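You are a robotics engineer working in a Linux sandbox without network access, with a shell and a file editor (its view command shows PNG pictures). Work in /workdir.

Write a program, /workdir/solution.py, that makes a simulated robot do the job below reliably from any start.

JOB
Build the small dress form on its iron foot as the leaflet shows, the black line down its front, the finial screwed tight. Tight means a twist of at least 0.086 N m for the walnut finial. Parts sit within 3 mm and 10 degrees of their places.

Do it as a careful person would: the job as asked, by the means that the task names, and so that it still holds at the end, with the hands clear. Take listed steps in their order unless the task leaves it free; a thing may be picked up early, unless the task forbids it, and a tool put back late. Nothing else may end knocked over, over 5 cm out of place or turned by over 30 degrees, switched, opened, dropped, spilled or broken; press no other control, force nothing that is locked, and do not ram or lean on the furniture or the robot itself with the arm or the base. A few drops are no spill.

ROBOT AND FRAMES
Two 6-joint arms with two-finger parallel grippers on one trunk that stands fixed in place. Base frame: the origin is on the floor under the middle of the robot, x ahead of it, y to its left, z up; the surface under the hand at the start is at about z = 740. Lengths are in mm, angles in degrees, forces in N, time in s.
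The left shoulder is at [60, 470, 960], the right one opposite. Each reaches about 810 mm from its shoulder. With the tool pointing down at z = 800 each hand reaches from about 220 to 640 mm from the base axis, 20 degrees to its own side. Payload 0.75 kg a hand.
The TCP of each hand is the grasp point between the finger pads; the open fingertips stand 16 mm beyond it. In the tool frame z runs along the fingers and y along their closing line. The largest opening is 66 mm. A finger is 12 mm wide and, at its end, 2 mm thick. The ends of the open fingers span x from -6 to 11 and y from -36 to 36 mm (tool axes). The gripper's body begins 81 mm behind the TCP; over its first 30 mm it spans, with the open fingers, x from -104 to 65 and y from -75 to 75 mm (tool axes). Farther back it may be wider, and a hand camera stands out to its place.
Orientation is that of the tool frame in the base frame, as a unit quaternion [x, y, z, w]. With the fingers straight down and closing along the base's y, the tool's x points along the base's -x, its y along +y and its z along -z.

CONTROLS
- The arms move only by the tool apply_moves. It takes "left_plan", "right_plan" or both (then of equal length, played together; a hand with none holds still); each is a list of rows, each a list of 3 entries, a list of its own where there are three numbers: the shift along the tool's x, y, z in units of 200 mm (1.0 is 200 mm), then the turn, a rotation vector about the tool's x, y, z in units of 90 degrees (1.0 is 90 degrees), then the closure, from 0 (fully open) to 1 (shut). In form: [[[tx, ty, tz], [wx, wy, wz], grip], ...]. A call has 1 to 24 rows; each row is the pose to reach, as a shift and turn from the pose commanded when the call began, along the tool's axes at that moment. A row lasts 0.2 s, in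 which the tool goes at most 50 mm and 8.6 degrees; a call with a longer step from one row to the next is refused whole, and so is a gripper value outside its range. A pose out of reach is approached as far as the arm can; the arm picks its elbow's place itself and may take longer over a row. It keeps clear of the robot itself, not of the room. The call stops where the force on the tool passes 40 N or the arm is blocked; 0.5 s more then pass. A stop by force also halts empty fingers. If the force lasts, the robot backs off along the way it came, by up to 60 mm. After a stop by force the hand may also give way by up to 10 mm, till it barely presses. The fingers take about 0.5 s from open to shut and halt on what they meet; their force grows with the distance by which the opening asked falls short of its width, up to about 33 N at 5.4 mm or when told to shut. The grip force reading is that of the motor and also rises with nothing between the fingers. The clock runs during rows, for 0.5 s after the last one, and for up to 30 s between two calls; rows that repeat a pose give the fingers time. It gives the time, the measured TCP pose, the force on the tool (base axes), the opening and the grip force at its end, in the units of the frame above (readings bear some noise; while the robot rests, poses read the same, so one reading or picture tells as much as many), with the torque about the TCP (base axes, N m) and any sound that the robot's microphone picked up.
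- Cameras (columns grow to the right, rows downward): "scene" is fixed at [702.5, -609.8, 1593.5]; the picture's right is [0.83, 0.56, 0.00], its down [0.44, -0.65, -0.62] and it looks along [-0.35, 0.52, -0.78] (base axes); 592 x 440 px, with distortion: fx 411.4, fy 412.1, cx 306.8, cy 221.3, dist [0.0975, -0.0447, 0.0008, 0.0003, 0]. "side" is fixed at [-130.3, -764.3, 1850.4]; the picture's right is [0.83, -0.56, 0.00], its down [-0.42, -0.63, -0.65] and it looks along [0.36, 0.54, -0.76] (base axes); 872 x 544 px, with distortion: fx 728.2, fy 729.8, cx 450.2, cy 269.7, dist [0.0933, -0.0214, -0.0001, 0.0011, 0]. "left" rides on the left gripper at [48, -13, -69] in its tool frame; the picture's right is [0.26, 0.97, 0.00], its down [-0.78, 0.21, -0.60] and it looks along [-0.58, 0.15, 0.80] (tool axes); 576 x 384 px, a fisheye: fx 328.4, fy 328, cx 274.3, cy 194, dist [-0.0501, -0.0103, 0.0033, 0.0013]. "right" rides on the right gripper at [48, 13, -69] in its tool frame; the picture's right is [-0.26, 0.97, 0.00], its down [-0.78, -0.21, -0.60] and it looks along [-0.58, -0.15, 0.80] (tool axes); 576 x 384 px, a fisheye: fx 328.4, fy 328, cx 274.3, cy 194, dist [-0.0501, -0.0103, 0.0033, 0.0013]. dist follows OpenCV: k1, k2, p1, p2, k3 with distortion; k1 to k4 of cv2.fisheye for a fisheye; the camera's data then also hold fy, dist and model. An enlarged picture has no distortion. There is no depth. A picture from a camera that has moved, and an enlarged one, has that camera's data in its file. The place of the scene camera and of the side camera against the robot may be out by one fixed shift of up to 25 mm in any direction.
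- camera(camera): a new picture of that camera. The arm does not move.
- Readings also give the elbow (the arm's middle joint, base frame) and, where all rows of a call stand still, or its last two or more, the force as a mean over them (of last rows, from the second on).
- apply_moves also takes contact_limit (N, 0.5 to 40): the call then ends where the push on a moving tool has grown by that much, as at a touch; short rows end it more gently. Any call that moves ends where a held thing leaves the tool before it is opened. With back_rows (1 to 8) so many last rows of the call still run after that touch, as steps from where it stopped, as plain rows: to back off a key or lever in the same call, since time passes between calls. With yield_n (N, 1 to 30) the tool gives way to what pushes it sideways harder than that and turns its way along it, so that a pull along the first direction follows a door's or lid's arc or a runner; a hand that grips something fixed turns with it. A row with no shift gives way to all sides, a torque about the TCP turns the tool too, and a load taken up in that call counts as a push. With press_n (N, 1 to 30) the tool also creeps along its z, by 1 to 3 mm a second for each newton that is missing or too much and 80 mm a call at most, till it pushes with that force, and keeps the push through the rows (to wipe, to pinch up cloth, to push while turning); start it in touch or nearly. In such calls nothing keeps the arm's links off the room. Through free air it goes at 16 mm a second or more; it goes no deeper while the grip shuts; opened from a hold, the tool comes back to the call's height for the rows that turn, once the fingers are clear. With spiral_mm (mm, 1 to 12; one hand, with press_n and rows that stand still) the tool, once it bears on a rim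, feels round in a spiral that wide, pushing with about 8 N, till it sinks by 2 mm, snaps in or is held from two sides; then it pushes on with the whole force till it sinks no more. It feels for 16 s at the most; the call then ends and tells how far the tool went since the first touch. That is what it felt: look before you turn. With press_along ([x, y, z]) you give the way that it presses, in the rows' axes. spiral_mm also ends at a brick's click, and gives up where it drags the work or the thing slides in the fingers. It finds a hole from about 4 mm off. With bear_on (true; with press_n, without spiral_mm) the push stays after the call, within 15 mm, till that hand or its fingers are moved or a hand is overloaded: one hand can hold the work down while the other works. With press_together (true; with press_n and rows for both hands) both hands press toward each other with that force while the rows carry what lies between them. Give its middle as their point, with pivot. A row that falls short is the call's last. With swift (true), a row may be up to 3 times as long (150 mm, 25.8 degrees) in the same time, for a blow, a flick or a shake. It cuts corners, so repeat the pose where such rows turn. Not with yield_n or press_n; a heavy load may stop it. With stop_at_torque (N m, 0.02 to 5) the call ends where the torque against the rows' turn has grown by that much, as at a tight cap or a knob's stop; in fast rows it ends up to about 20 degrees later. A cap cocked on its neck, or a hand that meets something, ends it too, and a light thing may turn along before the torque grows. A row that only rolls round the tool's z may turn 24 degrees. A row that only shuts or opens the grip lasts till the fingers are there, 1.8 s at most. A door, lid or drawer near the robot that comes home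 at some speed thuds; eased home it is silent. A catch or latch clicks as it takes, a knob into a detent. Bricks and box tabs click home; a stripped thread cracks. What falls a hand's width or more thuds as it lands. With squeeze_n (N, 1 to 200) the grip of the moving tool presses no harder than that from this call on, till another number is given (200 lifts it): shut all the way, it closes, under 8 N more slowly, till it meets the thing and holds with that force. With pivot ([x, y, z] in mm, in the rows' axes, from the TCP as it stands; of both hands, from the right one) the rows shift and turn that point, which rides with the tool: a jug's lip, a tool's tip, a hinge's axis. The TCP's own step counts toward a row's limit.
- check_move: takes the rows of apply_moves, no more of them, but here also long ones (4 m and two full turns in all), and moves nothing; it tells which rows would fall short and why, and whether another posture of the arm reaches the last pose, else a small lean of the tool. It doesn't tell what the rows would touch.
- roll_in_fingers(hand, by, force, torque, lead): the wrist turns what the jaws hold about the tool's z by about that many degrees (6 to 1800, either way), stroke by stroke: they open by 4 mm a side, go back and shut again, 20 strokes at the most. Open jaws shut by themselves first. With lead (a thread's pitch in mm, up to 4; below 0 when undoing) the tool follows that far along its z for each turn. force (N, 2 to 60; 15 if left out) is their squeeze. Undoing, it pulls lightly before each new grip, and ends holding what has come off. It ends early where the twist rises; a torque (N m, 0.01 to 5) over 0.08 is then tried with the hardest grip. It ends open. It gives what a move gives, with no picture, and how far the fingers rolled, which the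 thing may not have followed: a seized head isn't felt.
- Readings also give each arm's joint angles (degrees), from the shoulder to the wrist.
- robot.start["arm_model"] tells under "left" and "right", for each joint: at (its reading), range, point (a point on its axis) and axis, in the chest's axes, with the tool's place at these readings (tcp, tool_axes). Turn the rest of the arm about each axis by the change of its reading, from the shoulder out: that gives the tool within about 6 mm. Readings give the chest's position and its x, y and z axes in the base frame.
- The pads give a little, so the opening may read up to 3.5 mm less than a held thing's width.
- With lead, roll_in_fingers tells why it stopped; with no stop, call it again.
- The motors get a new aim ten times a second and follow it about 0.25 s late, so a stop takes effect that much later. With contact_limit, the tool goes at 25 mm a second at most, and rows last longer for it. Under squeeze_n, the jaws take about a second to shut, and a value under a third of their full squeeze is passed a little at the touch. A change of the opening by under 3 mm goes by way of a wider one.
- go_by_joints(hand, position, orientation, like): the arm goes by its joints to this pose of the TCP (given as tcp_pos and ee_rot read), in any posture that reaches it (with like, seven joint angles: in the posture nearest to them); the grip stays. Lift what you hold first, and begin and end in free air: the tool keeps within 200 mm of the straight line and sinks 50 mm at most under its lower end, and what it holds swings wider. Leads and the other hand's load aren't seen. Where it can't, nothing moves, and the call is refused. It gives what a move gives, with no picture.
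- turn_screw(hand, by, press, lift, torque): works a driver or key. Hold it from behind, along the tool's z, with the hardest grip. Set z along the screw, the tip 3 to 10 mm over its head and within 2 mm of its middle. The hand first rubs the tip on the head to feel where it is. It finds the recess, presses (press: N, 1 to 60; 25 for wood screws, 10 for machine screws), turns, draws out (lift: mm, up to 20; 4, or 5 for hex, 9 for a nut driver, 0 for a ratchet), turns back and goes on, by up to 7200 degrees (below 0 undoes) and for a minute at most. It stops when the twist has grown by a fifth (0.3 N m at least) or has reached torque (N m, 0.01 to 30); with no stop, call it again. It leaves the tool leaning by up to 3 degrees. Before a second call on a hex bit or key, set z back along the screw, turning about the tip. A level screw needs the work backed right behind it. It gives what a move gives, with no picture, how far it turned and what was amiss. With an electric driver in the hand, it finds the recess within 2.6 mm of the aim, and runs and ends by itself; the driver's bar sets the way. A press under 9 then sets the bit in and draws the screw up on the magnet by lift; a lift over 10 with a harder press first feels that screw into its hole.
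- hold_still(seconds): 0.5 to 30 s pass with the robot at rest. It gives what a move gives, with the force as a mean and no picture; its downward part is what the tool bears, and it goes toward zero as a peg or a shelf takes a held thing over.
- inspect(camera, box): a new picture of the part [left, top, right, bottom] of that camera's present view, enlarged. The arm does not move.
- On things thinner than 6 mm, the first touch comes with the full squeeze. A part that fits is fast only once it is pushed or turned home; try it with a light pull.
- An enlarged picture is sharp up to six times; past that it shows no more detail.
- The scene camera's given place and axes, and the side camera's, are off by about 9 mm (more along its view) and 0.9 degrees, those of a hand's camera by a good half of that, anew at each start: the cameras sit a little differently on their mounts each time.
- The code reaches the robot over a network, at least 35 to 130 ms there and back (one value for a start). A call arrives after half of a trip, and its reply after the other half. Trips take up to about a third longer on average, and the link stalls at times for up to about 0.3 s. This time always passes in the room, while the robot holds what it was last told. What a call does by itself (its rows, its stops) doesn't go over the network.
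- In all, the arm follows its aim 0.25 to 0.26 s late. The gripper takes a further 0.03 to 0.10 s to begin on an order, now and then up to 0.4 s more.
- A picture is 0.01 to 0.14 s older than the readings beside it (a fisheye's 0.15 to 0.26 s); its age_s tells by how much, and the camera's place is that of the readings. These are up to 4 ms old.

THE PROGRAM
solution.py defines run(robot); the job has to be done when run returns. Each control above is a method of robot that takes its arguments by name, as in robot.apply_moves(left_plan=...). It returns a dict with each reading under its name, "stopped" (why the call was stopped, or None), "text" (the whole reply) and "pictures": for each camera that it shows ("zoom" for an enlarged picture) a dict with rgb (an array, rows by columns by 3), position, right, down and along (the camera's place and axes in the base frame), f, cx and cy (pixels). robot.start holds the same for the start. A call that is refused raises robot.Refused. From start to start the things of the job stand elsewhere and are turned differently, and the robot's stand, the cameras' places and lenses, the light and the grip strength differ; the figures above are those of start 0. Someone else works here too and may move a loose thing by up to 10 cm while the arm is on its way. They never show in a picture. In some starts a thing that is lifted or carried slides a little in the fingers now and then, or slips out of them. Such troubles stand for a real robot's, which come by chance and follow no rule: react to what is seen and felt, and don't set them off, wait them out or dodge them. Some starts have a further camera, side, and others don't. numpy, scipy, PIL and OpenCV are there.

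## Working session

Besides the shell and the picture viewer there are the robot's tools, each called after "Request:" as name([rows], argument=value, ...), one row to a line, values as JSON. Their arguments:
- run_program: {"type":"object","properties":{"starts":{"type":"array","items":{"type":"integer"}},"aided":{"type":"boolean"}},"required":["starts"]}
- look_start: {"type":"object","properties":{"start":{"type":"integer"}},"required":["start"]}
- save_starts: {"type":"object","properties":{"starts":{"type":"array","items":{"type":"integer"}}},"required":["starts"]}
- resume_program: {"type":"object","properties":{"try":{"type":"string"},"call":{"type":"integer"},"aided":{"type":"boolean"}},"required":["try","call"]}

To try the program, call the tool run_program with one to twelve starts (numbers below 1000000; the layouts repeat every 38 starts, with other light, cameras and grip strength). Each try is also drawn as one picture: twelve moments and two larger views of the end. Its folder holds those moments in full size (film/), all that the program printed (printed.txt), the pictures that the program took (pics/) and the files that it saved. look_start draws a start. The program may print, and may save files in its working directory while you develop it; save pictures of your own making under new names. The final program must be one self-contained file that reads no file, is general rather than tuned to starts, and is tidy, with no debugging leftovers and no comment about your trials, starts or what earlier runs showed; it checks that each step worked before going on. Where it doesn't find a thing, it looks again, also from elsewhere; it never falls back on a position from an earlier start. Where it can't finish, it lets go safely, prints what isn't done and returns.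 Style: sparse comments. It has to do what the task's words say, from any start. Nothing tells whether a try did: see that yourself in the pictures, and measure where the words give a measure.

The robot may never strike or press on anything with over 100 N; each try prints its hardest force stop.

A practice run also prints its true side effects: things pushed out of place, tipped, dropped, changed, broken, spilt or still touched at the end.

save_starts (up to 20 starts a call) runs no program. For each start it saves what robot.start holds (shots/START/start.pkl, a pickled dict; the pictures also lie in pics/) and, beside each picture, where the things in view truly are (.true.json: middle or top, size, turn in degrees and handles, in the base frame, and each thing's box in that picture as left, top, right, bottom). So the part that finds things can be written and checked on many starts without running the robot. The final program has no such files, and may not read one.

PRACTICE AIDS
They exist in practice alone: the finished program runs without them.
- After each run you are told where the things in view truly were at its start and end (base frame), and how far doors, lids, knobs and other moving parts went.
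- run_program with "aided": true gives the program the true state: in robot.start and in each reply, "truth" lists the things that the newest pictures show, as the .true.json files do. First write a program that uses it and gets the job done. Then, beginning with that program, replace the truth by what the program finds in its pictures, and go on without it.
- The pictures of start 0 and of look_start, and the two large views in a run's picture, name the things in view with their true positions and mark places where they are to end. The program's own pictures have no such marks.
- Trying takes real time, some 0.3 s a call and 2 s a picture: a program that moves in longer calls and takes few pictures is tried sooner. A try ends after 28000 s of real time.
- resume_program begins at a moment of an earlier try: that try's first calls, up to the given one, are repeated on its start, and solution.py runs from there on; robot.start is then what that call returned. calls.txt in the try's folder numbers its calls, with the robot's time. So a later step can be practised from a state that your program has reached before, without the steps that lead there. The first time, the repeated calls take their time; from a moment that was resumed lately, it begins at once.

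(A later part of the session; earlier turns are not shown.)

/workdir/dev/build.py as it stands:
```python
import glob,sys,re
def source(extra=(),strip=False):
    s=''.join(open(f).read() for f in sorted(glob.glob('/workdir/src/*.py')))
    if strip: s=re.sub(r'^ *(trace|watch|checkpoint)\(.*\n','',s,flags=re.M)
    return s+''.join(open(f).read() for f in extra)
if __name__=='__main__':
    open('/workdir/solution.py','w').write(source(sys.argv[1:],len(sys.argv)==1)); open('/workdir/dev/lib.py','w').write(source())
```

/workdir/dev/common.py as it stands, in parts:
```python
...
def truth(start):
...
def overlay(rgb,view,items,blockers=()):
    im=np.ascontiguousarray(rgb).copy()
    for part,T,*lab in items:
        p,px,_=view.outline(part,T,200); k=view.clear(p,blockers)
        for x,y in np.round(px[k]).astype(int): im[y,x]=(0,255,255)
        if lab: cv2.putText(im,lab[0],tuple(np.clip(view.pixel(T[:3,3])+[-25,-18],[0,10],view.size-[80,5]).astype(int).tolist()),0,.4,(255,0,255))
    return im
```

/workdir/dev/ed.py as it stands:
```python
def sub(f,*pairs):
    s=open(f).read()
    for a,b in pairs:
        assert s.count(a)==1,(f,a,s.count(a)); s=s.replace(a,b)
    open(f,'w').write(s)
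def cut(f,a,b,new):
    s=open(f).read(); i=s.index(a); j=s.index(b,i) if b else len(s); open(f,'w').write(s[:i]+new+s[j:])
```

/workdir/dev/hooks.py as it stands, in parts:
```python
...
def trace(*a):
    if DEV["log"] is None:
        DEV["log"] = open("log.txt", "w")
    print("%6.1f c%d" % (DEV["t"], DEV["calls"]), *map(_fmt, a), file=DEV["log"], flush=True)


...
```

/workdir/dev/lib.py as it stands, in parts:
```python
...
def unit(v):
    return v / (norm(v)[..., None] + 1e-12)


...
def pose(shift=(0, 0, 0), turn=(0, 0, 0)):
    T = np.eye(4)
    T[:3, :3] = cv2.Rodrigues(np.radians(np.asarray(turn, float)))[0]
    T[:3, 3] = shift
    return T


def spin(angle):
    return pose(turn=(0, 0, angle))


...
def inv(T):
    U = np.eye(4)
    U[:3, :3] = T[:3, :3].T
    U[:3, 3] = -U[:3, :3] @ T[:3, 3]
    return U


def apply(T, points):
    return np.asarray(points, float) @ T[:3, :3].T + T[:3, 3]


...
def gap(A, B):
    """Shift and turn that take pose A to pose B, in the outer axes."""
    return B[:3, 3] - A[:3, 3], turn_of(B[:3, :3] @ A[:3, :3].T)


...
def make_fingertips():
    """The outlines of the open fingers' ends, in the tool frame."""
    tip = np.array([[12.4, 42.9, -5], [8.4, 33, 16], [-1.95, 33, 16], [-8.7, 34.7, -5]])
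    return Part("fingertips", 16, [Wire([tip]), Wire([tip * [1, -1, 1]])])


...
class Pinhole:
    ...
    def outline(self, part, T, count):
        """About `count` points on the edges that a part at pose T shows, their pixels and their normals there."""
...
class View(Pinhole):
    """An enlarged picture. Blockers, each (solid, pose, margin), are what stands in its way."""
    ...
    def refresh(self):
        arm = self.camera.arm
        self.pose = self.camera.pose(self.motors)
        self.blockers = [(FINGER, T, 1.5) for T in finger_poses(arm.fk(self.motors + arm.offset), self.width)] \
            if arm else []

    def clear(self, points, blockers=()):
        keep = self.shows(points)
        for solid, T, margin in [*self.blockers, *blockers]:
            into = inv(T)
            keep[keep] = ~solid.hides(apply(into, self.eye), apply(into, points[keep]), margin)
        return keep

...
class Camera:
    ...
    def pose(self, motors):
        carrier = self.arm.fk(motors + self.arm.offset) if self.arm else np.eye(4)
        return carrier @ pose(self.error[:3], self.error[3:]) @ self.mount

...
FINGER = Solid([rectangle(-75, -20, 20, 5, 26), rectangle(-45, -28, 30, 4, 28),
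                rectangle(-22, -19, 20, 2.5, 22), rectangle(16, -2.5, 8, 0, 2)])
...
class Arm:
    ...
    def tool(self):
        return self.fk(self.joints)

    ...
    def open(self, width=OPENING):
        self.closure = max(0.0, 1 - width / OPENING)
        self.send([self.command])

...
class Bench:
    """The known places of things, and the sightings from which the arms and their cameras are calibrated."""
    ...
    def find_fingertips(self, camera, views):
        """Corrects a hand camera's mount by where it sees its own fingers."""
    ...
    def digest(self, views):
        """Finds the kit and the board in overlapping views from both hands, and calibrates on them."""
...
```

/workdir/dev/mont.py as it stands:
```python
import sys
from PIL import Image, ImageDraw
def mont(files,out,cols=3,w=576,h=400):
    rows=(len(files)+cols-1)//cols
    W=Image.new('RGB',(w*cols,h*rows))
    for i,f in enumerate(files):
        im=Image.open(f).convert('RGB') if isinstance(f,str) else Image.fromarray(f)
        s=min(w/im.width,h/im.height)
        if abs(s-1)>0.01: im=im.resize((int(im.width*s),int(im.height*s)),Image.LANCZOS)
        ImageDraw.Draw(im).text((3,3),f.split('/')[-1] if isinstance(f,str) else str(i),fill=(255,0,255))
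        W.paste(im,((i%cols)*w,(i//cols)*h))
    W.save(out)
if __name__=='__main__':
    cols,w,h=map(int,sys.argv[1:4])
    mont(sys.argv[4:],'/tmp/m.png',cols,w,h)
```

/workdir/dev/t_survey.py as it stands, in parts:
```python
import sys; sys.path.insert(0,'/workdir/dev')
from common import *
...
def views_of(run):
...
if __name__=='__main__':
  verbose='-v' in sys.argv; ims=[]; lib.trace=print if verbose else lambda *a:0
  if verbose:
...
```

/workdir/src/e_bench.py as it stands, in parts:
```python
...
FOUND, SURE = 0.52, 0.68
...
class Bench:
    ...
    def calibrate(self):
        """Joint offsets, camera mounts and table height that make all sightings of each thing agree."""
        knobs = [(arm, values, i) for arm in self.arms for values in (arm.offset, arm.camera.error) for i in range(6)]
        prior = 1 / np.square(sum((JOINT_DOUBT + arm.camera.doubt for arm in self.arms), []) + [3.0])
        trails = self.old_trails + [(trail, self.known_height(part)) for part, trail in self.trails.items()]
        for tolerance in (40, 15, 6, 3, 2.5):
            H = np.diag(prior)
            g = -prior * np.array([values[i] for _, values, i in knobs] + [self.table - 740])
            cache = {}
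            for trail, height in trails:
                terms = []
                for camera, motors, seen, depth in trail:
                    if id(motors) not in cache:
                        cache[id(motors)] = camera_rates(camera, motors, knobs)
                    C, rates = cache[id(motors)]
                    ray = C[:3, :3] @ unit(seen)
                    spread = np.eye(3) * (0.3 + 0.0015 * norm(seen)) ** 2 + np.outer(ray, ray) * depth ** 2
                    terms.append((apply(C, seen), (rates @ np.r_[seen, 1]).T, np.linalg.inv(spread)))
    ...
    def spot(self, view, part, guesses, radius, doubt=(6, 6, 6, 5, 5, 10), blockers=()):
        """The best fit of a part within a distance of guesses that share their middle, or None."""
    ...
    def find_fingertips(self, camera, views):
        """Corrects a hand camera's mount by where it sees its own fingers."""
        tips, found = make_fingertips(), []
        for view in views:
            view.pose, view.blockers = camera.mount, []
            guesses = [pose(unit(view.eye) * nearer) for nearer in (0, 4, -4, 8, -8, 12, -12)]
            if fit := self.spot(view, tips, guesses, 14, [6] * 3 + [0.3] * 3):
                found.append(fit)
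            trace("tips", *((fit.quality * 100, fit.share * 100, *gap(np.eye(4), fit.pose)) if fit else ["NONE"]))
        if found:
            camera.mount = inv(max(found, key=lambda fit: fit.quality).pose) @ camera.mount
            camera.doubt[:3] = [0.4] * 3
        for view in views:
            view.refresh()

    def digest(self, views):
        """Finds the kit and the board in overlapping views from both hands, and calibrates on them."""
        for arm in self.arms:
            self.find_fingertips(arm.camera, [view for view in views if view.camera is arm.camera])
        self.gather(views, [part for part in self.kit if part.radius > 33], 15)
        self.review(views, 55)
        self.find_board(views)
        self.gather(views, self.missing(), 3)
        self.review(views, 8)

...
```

View /tmp/m.png

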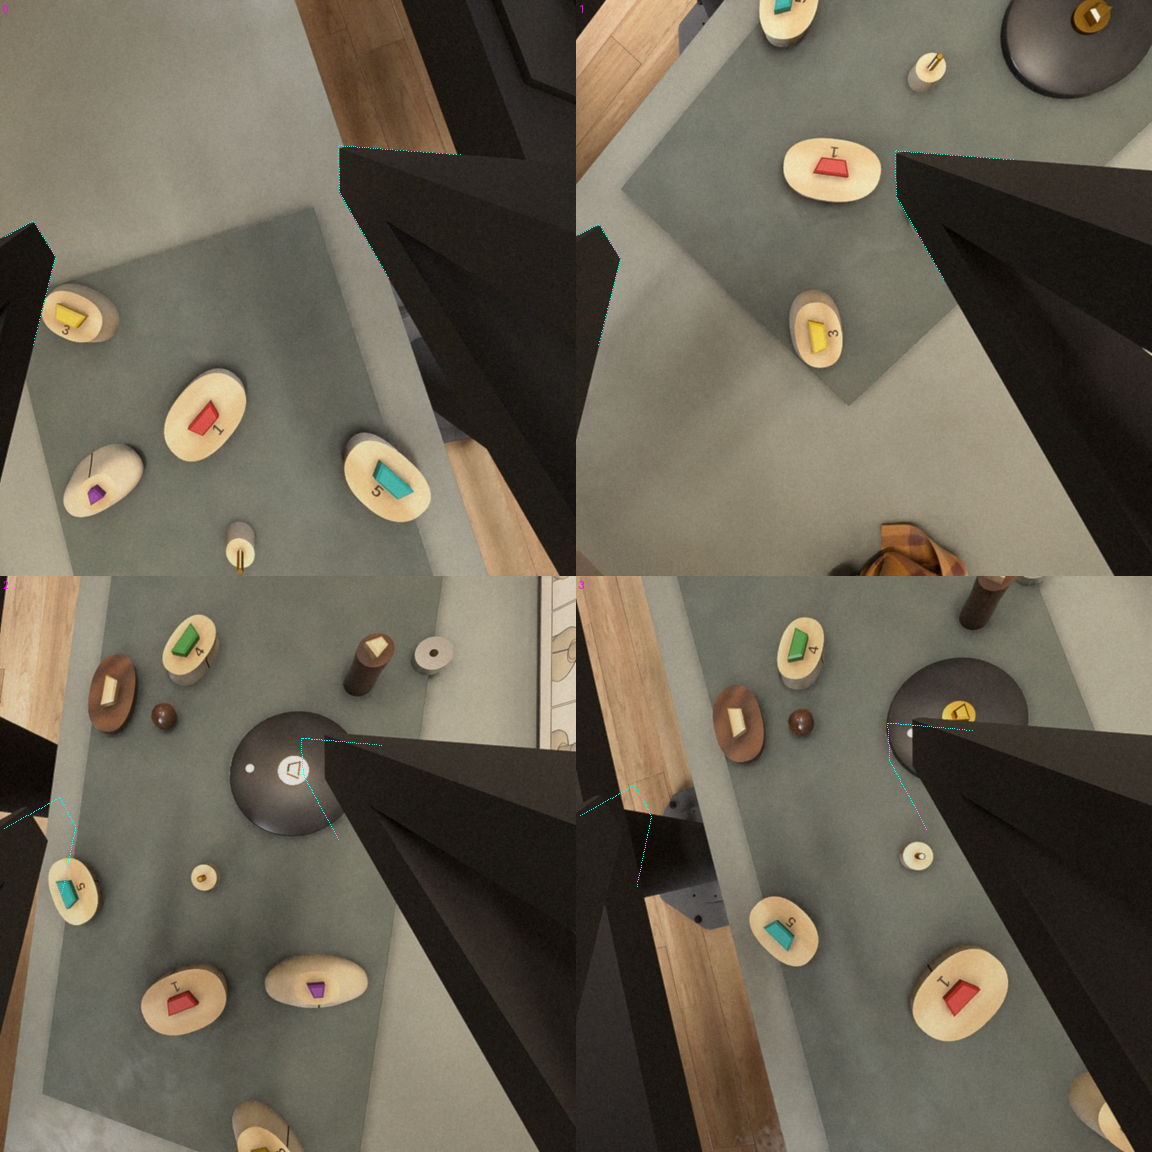

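```bash
cd /workdir && cat > /tmp/e.py <<'E'
import sys; sys.path.insert(0,'/workdir/dev')
from ed import *
cut('src/e_bench.py','        tips, found = make_fingertips(), []','    def digest','''        tips, mount, best = make_fingertips(), camera.mount, SURE
        for view in views:
            view.pose, view.blockers = mount, []
            guesses = [pose(unit(view.eye) * nearer) for nearer in sorted(range(-24, 25, 3), key=abs)]
            fit = self.spot(view, tips, guesses, 18, [10] * 3 + [0.4] * 3)
            if fit and fit.quality > best:
                camera.mount, camera.doubt[:3], best = inv(fit.pose) @ mount, [0.4] * 3, fit.quality
        trace("tips", best * 100, *gap(mount, camera.mount))
        for view in views:
            view.refresh()

''')
sub('src/e_bench.py',('''            H = np.diag(prior)
            g = -prior * np.array([values[i] for _, values, i in knobs] + [self.table - 740])
            cache = {}
''','''            errors = np.array([values[i] for _, values, i in knobs] + [self.table - 740])
            H = np.diag(prior / (1 + prior * errors ** 2 / 4))
            g, cache = -H @ errors, {}
'''))
sub('dev/t_survey.py',("print if verbose else lambda *a:0","print"))
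E
python3 /tmp/e.py && (timeout 500 python3 dev/t_survey.py runs/013_start{5,1,3,4,10,12} > /tmp/a.txt & timeout 500 python3 dev/t_survey.py runs/013_start{15,16,18,19,40,9} > /tmp/b.txt; wait; cat /tmp/a.txt /tmp/b.txt | sed 's/\[ */[/g; s/  */ /g' | cut -c1-130)
```

```text
tips 97.17268155365431 [-4.07 2.41 -2.32] [0.36 -0.08 -0.96]
tips 95.03324784991875 [-7.07 -0.04 16.96] [0.16 -0.38 0.1 ]
5 t 15.7 board [7.81 3.72] 0.6 table 733.3 foot:14,Y1,T0/0 column:13,Y1,T0/0 plate:12,Y0,T0/0 hem:10,Y1,T0/0 hip:11,Y1,T0/0 belly:
 [-1.04 0.78 -0.15 5.55 -1.79 0.82] [-0.14 0.09 0.13 -0.35 0.11 0.01]
 [-1.18 3.3 -4.58 2.3 3.13 3.15] [0.19 0.23 -0.14 -0.12 0.63 0.02]
tips 96.85188690150576 [-6.87 -0.03 1.15] [0.19 0.1 -0.23]
tips 96.0570862102806 [-3.9 -4.6 1.78] [0.05 -0.03 0.05]
1 t 15.7 board [0.5 -0.89] 0.2 table 742.0 
 [0.09 -0.13 -0.17 -0.14 -0.01 3.19] [0.03 0.01 0.13 -0.11 0.08 0.02]
 [0.45 -0.27 -0.13 -2.17 0.06 0.73] [0.03 0.03 -0.04 0.19 0.03 0. ]
tips 96.62851928795405 [-1.98 7.98 -3.82] [-0.21 0.28 -0.22]
tips 95.50043243834749 [-1.01 -1.75 1.68] [0.2 0.16 -0.22]
3 t 16.4 board [1.95 -2.37] -0.6 table 739.5 
 [1.07 -0.02 0.1 -3.83 -1.01 0.6 ] [-0. 0.01 0.05 -0.03 0.16 0. ]
 [0.33 0.13 0.1 -1.8 -0.37 0.6 ] [0.22 0.17 -0.01 -0.19 0.23 0. ]
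tips 97.05118741513378 [-3.32 2.12 -2.64] [0.05 0.04 -0.06]
tips 94.36935450177127 [-0.16 -0.99 6.01] [-0.2 -0.09 0.36]
4 t 15.1 board [2.48 -0.02] 0.0 table 741.3 
 [-0.35 0.02 -0.52 1.22 0.27 2.71] [0.03 -0.02 0.05 0.11 0.04 0.02]
 [1.05 0.24 -0.53 -3.39 -0.16 -3.39] [0.07 0.06 0.09 -0.14 0.15 -0.02]
tips 96.50864444246552 [3.06 -3.33 -3.16] [0.4 0.02 -0.58]
tips 97.12241099308159 [-2.76 -3.03 1.56] [0.33 0.11 -0.18]
10 t 15.9 board [3.31 0.02] 0.1 table 739.9 column:7,Y-15,T90/90
 [-1.02 -0.01 -0.03 3.89 -0.51 -3.18] [-0.03 0.04 0.03 -0.03 -0.12 -0.02]
 [0.05 -0.26 0.22 0.5 -1.89 0.16] [0.16 0.2 0.05 -0.08 0.13 0. ]
tips 96.20239242032355 [-0.19 -1.88 -0.86] [0.24 0.15 -0.54]
tips 95.71157211927623 [3.05 4.09 -0.68] [-0.21 -0.12 0.43]
12 t 16.7 board [0.38 -2.79] -0.6 table 741.3 
 [-1.32 0.29 -0.8 1.63 -1.3 2.99] [0. 0.16 0.04 -0.32 0.31 0.02]
 [0.39 0.04 -0.25 -3.28 1.14 3.31] [0.13 0.12 0.06 -0.16 0.14 0.02]
tips 95.92183160848393 [1.68 4.06 0.04] [0.07 -0.08 -0.3 ]
tips 95.5178169917924 [3.22 -0.27 -1.14] [-0.06 0.01 -0.04]
15 t 11.3 board [4.12 3.4 ] 0.5 table 742.0 
 [-1.13 -0.19 0.08 4.83 0.14 -2.31] [0.1 -0.07 0.08 0.22 0.04 -0.01]
 [0.3 -0.09 -0.27 0.17 -1.55 0.26] [0.01 -0.01 0.02 0.06 0.01 0. ]
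tips 95.82491936435204 [-2.2 -1.87 0.4 ] [0.26 -0.08 -0.09]
tips 96.8589922272634 [-2.04 -3.49 -5.84] [-0.05 -0.13 0.07]
16 t 15.0 board [3.63 -4.19] -0.4 table 739.0 
 [0.07 0.29 -0.7 -1.03 -1.3 -1.71] [0.22 -0.08 0.03 0.36 0.2 -0.01]
 [0.66 0.18 0.16 -3.61 -0.72 -1.08] [-0.02 0.02 0.03 0.08 -0.23 -0.01]
tips 95.96519619781878 [-0.71 -2.17 -0.38] [-0.18 -0.15 0.18]
tips 96.02977020389814 [-0.97 -0.54 3.08] [-0. -0.13 0.28]
18 t 11.7 board [1.96 -3.6 ] -0.2 table 742.0 
 [0.38 -0.5 0.18 -1.72 -1.17 5.58] [0.11 0.08 0.06 -0.17 0.3 0.03]
 [-1.18 -0.08 -0.33 0.93 1.94 0.13] [-0.01 -0.04 0.01 0.61 -0.06 0. ]
tips 95.58602848366033 [2.76 -0.43 0.07] [-0.09 -0.18 -0.25]
tips 96.14174644135481 [-10.92 -11.76 7.96] [0.45 -0.02 -0.36]
19 t 16.9 board [-3.79 5.69] 0.4 table 740.9 column:8,Y-7,T0/0
 [0.13 -0.19 0.23 1.38 1.84 1.84] [0.06 -0.02 0.03 -0.17 0. 0.01]
 [0.37 0.21 -0.33 -0.2 0.82 -0.77] [-0.07 -0.06 -0.01 0.06 -0.13 -0. ]
tips 96.22666323449006 [2.22 -0.51 -2.62] [0.25 -0.22 -0.6 ]
tips 96.69262443877302 [-8.13 0.15 4.83] [0. -0.02 0.09]
40 t 14.9 board [4.11 -3.36] -0.4 table 739.3 
 [-0.14 0.43 -0.69 -0.39 -1.11 1.03] [-0.01 0.03 0.05 0.01 -0.22 0.01]
 [-0.36 -0.04 0.12 -0.89 -0.29 2.82] [0.16 0.18 0.01 -0.1 0.25 0.02]
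tips 94.84054820782355 [7.59 0.83 -5.93] [-0.22 -0.08 -0.21]
tips 96.3725966779839 [1.13 4.99 2.3 ] [-0.26 -0.07 0.37]
9 t 11.5 board [4.47 -2.07] 0.1 table 740.8 
 [0.83 0.39 -0.77 -1.69 0.03 -0.33] [0.08 -0.03 0.03 -0.37 -0.01 -0. ]
 [-1.28 0.27 -1.2 3.76 0.47 0.44] [-0.04 -0.02 -0. 0.34 -0.03 0. ]
```

```bash
cd /workdir && cat > /tmp/a.py <<'E'
import sys; sys.path.insert(0,'/workdir/dev')
from t_survey import *
lib.trace=lambda *a:0
st,j,V=views_of('013_start5'); b=j.bench; tr=truth(5)
cal=Bench.calibrate
def c(s):
    cal(s); print('cal',[a.offset for a in s.arms],s.table)
    for k,v in enumerate(V):
        o=[]
        for p,trail in s.trails.items():
            for cam,m,seen,d in trail:
                if m is v.motors: o.append('%s%s'%(p.name[:4],(apply(cam.pose(m),seen)-tr[p.name]['centre']).round().astype(int).tolist()))
        print(k,v.motors.round(),*o)
Bench.calibrate=c
b.digest(V)
print([a.shoulder for a in j.arms])
E
python3 /tmp/a.py | sed 's/\[ */[/g; s/  */ /g; s/, /,/g'
```

```text
cal [array([-0.98,0.36,0.02,5.52,-1.76,0.78]),array([-1.13,2.79,-4.63,2.17,3.3 ,3.18])] 737.5360260989128
0 [-42. 15. 84. 33. 105. 57.] plat[9,8,-8] hip[4,10,-6] wais[6,10,-6] bust[1,8,-8]
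1 [-15. 33. 53. -24. 115. -48.] hip[4,10,-4] bust[1,8,-9]
2 [-35. 43. 37. -34. 80. -121.] hip[4,11,-8] wais[8,9,-2] foot[9,11,-7] colu[8,11,-7]
3 [-42. 14. 83. -34. 59. -120.] plat[10,10,-6] hip[5,12,-9] wais[5,8,4] rib[7,8,-4]
4 [36. 11. 89. -32. 104. -56.] rib[7,6,-2] hem[7,8,-1] bell[9,7,-3] shou[9,7,-3]
5 [11. 29. 59. 24. 112. 47.] foot[8,5,0] hem[9,6,-3] bell[11,6,-5]
6 [30. 53. 17. 40. 101. 110.] plat[10,9,-10] wais[8,9,-4] colu[9,11,-3] hem[11,10,-10] shou[11,10,-9]
7 [38. 9. 90. 35. 58. 117.] plat[8,10,-10] wais[5,10,-5] rib[5,7,-8] hem[8,12,-5]
cal [array([-1.04,0.78,-0.15,5.55,-1.79,0.82]),array([-1.18,3.3 ,-4.58,2.3 ,3.13,3.15])] 733.2925448851429
0 [-42. 15. 84. 33. 105. 57.] colu[9,9,-16] plat[9,9,-10] hip[4,10,-9] wais[6,10,-9] bust[2,8,-10]
1 [-15. 33. 53. -24. 115. -48.] hip[3,10,-7] bust[0,7,-12]
2 [-35. 43. 37. -34. 80. -121.] colu[8,11,-11] hip[4,11,-11] wais[7,9,-6] foot[8,10,-11] neck[9,9,-16] ring[7,11,-8] fini[4,9,-18]
3 [-42. 14. 83. -34. 59. -120.] plat[10,9,-8] hip[5,11,-11] wais[5,7,2] neck[9,10,-17] fini[8,9,-15] rib[6,7,-8]
4 [36. 11. 89. -32. 104. -56.] neck[9,9,-16] rib[5,6,-6] hem[6,8,-5] bell[8,7,-7] shou[8,8,-8]
5 [11. 29. 59. 24. 112. 47.] foot[7,6,-5] neck[8,6,-14] hem[8,6,-7] bell[10,7,-10]
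6 [30. 53. 17. 40. 101. 110.] colu[8,11,-9] plat[9,10,-14] wais[6,9,-9] neck[7,8,-20] ring[8,11,-2] fini[6,11,-14] rib[7,6,-15] hem[9,10,-15] shou[9,10,-14]
7 [38. 9. 90. 35. 58. 117.] plat[7,10,-15] wais[4,10,-11] neck[7,10,-14] fini[5,15,-22] rib[4,7,-11] hem[6,12,-10]
[array([60.1,470. ,960. ]),array([60.1,-470. ,960. ])]
```

```bash
cd /workdir && for s in 1 3 4 5 9 10 12 15 16 18 19 40; do grep -B1 "NONE" runs/013_start$s/log.txt | grep NONE | awk -v s=$s '{printf "%s:%s:%s ", s,$4,$6}'; echo; done; cat > dev/t_look.py <<'E'
import sys; sys.path.insert(0,'/workdir/dev')
from common import *
import lib,types
lib.trace=lambda *a:0
def load(tag,run='013'):
    s,n=tag.split(':')[:2]; d=pickle.load(open('/workdir/runs/%s_start%s/v/%03d.pkl'%(run,s,int(n)),'rb'))
    cam=types.SimpleNamespace(arm=None,pose=lambda m:d['pose']); v=View(dict(rgb=d['rgb'],f=d['f'],cx=d['centre'][0],cy=d['centre'][1]),cam); v.rgb=d['rgb']; v.blockers=[(FINGER,T,1.5) for T in d['fingers']]
    b=Bench([]); 
    for p,T in zip(b.kit,d['poses']): p.pose=T
    return d,v,b,next(p for p in b.kit if p.name==d['name'])
def redo(d,v,b,part):
    a=d['args'][0]; yaws=range(0,360,15) if part.keyed and part.round else (0,12,-12,180) if part.keyed else (0,)
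    return b.spot(v,part,[d['T']@spin(y) for y in yaws],*(a or (14,)))
if __name__=='__main__':
    lib.FOUND=0; ims=[]
    for tag in sys.argv[2:]:
        d,v,b,part=load(tag,sys.argv[1]); f=redo(d,v,b,part)
        print(tag,part.name,d['args'][0][:1],f and ('q%.2f s%.2f'%(f.quality,f.share),*gap(d['T'],f.pose)))
        ims.append(overlay(v.rgb,v,[(part,f.pose if f else d['T'])]))
    mont(ims,'/tmp/m.png',4,400,400)
E
```

```text
1:51:shoulder 1:52:shoulder 1:56:shoulder 1:57:shoulder 1:61:shoulder 1:62:shoulder 1:66:shoulder 1:67:shoulder 1:73:shoulder 1:74:shoulder 
3:50:shoulder 3:51:shoulder 
4:16:hem 
5:22:hem 5:23:hem 5:24:hem 5:28:hem 5:29:hem 5:30:hem 5:34:hem 
9:59:shoulder 9:60:shoulder 
10:34:belly 10:35:belly 10:55:shoulder 10:56:shoulder 10:58:shoulder 10:59:shoulder 10:63:shoulder 10:64:shoulder 10:68:shoulder 10:69:shoulder 10:73:shoulder 10:74:shoulder 10:78:shoulder 10:79:shoulder 10:83:shoulder 10:84:shoulder 10:88:shoulder 10:89:shoulder 10:90:shoulder 10:94:shoulder 10:95:shoulder 10:99:shoulder 10:100:shoulder 10:101:shoulder 10:105:shoulder 10:106:shoulder 10:110:shoulder 10:111:shoulder 10:115:shoulder 10:116:shoulder 
12:58:shoulder 12:59:shoulder 12:60:shoulder 12:61:shoulder 12:64:shoulder 12:65:shoulder 12:69:shoulder 12:70:shoulder 12:71:shoulder 12:72:shoulder 12:75:shoulder 12:76:shoulder 12:80:shoulder 12:81:shoulder 12:82:shoulder 12:83:shoulder 12:86:shoulder 12:87:shoulder 12:91:shoulder 12:92:shoulder 12:96:shoulder 12:97:shoulder 12:98:shoulder 12:99:shoulder 12:102:shoulder 12:103:shoulder 12:104:shoulder 12:105:shoulder 12:108:shoulder 12:109:shoulder 12:114:shoulder 12:115:shoulder 
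15:51:shoulder 15:52:shoulder 
16:78:finial 16:79:finial 16:80:finial 16:81:ring 16:82:ring 16:83:neck 16:84:neck 
18:50:shoulder 18:53:shoulder 18:54:shoulder 18:59:shoulder 18:60:shoulder 
19:11:plate 19:66:ring 19:68:ring 19:70:ring 19:72:ring 19:76:ring 19:78:ring 
```

```bash
cd /workdir && python3 dev/t_look.py 013 1:51 3:50 9:59 10:55 10:63 12:58 12:69 15:51 18:53 10:34 5:22 4:16
```

```text
1:51 shoulder (9,) ('q0.42 s0.51', array([-1.14, -1.17,  1.23]), array([-2.28,  0.06, -3.79]))
3:50 shoulder (9,) ('q0.28 s0.78', array([-14.69, -11.63,   6.08]), array([-26.58,  23.89, -14.25]))
9:59 shoulder (9,) ('q0.24 s0.65', array([  1.28, -11.5 ,   2.61]), array([-15.61,   1.73,  15.33]))
10:55 shoulder (9,) ('q0.43 s0.66', array([ 0.13, -4.27,  2.05]), array([   1.88,  -15.25, -178.87]))
10:63 shoulder (9,) ('q0.26 s0.59', array([-4.12, -1.76,  2.31]), array([-0.39,  0.69,  3.55]))
12:58 shoulder (9,) ('q0.25 s0.62', array([-5.29, -3.71,  0.98]), array([ 0.44, -1.39, -8.59]))
12:69 shoulder (9,) ('q0.24 s0.62', array([-4.81, -3.3 ,  1.12]), array([ 0.74, -0.99, -8.1 ]))
15:51 shoulder (9,) ('q0.43 s0.59', array([-0.29,  1.45,  2.64]), array([0.5 , 0.35, 0.81]))
18:53 shoulder (9,) ('q0.31 s0.51', array([ 2.67, -2.53,  3.  ]), array([-1.67,  1.12,  4.08]))
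10:34 belly (9,) ('q0.40 s0.97', array([-1.17,  1.64,  1.57]), array([  -2.07,    1.73, -179.44]))
5:22 hem (9,) ('q0.31 s0.88', array([-0.34, -7.2 ,  0.19]), array([-2.97, -1.94, -1.35]))
4:16 hem () ('q0.03 s1.00', array([-0.67, -8.61,  0.42]), array([   0.3 ,    0.31, -178.68]))
```

View /tmp/m.png

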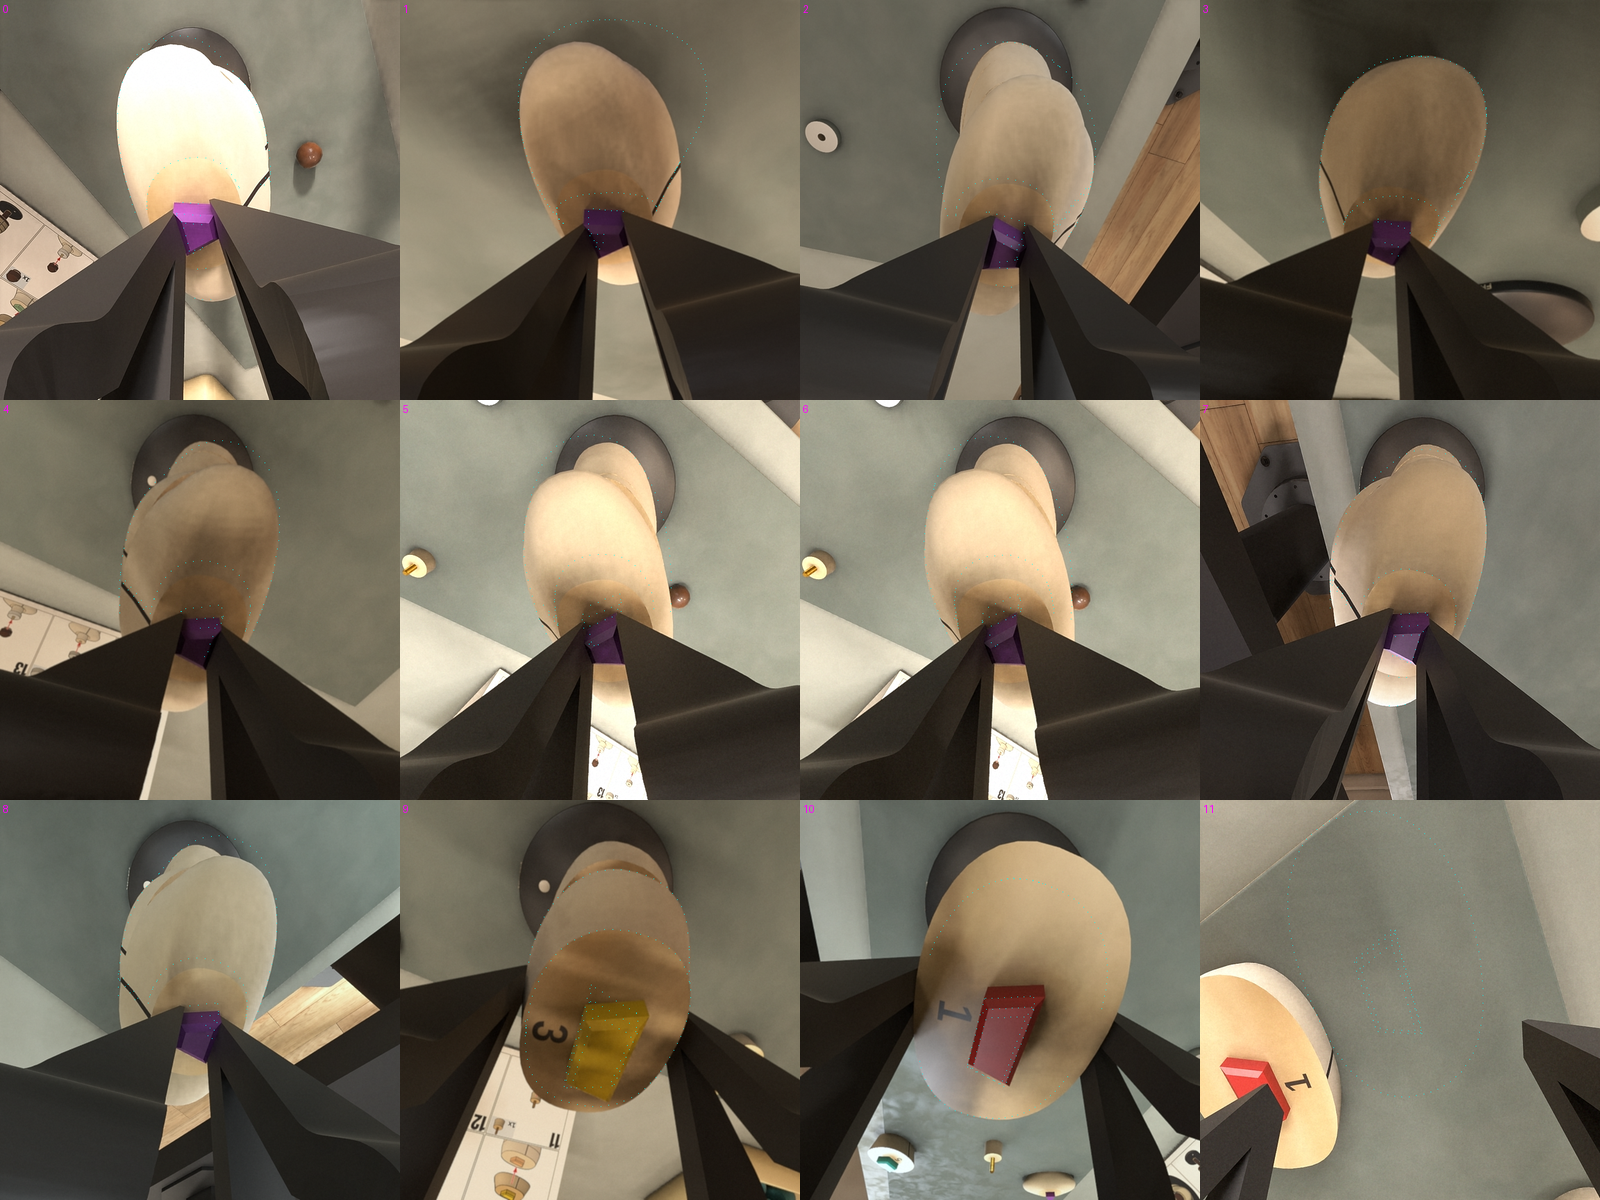

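```bash
cd /workdir && cat > /tmp/a.py <<'E'
import sys; sys.path.insert(0,'/workdir/dev')
from t_survey import *
lib.trace=lambda *a:0
M={}
for s in (1,3,4,5,9,10,12,15,16,18,19,40):
    st,j,V=views_of('013_start%d'%s)
    for a in j.arms: j.bench.find_fingertips(a.camera,[v for v in V if v.camera is a.camera]); M[s,a.side]=a.camera.mount
pickle.dump(M,open('/workdir/dev/mounts013.pkl','wb'))
E
python3 /tmp/a.py
cat > /tmp/e.py <<'E'
import sys; sys.path.insert(0,'/workdir/dev')
from ed import *
sub('dev/t_look.py',("    cam=types","""    if run=='013':
        F=d['fingers']; tool=F[0].copy(); tool[:3,3]=(F[0][:3,3]+F[1][:3,3])/2; side='left' if (inv(tool)@d['pose'])[0,0]>0 else 'right'
        d['pose']=tool@pickle.load(open('/workdir/dev/mounts013.pkl','rb'))[int(s),side]
    cam=types"""),("    lib.FOUND=0; ims=[]","    lib.FOUND=0; ims=[]\n    if os.environ.get('NOPAINT'): Pinhole.patches=lambda *a:[]"),
("(0,12,-12,180)","(0,7,-7)"),("overlay(v.rgb,v,[(part,f.pose if f else d['T'])])","fat(v,part,f.pose if f else d['T'])"),
("def redo","""def fat(v,part,T,im=None):
    im=np.ascontiguousarray(v.rgb).copy() if im is None else im; p,px,_=v.outline(part,T,200)
    for x,y in np.round(px[v.clear(p)]).astype(int): im[y-1:y+1,x-1:x+1]=(0,255,255)
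    return im
def redo"""))
E
python3 /tmp/e.py; NOPAINT=1 python3 dev/t_look.py 013 1:51 3:50 9:59 10:55 10:63 12:58 12:69 15:51 18:53 10:34 5:22 1:61
```

```text
1:51 shoulder (9,) ('q0.44 s0.52', array([-0.49, -0.54, -0.32]), array([-1.78,  0.21, -2.64]))
3:50 shoulder (9,) ('q0.90 s0.55', array([-0.02,  1.42, -0.63]), array([0.6 , 1.66, 0.22]))
9:59 shoulder (9,) ('q0.66 s0.48', array([0.  , 0.39, 1.61]), array([-0.15, -0.22,  0.16]))
10:55 shoulder (9,) ('q0.90 s0.59', array([0.23, 0.53, 1.44]), array([-0.47,  0.48, -0.  ]))
10:63 shoulder (9,) ('q0.31 s0.53', array([-6.2 , -2.11,  4.22]), array([-3.13, 14.79,  9.34]))
12:58 shoulder (9,) ('q0.72 s0.40', array([0.51, 0.48, 0.12]), array([-0.57,  0.44, -0.24]))
12:69 shoulder (9,) ('q0.74 s0.41', array([0.53, 0.85, 0.79]), array([ 0.22,  0.49, -0.2 ]))
15:51 shoulder (9,) ('q0.32 s0.57', array([1.38, 6.  , 3.06]), array([16.08, -3.28,  6.93]))
18:53 shoulder (9,) ('q0.37 s0.52', array([ 8.75, -8.82,  7.16]), array([-34.93,   3.93,   3.29]))
10:34 belly (9,) ('q0.46 s0.96', array([ 0.6 , -0.58,  5.82]), array([-3.3 , -1.63,  0.7 ]))
5:22 hem (9,) ('q0.55 s0.87', array([1.51, 1.82, 7.97]), array([ 3.38, -3.76,  1.38]))
1:61 shoulder (9,) ('q0.75 s0.53', array([ 0.42,  1.04, -1.64]), array([-0.18, -0.28, -0.19]))
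```

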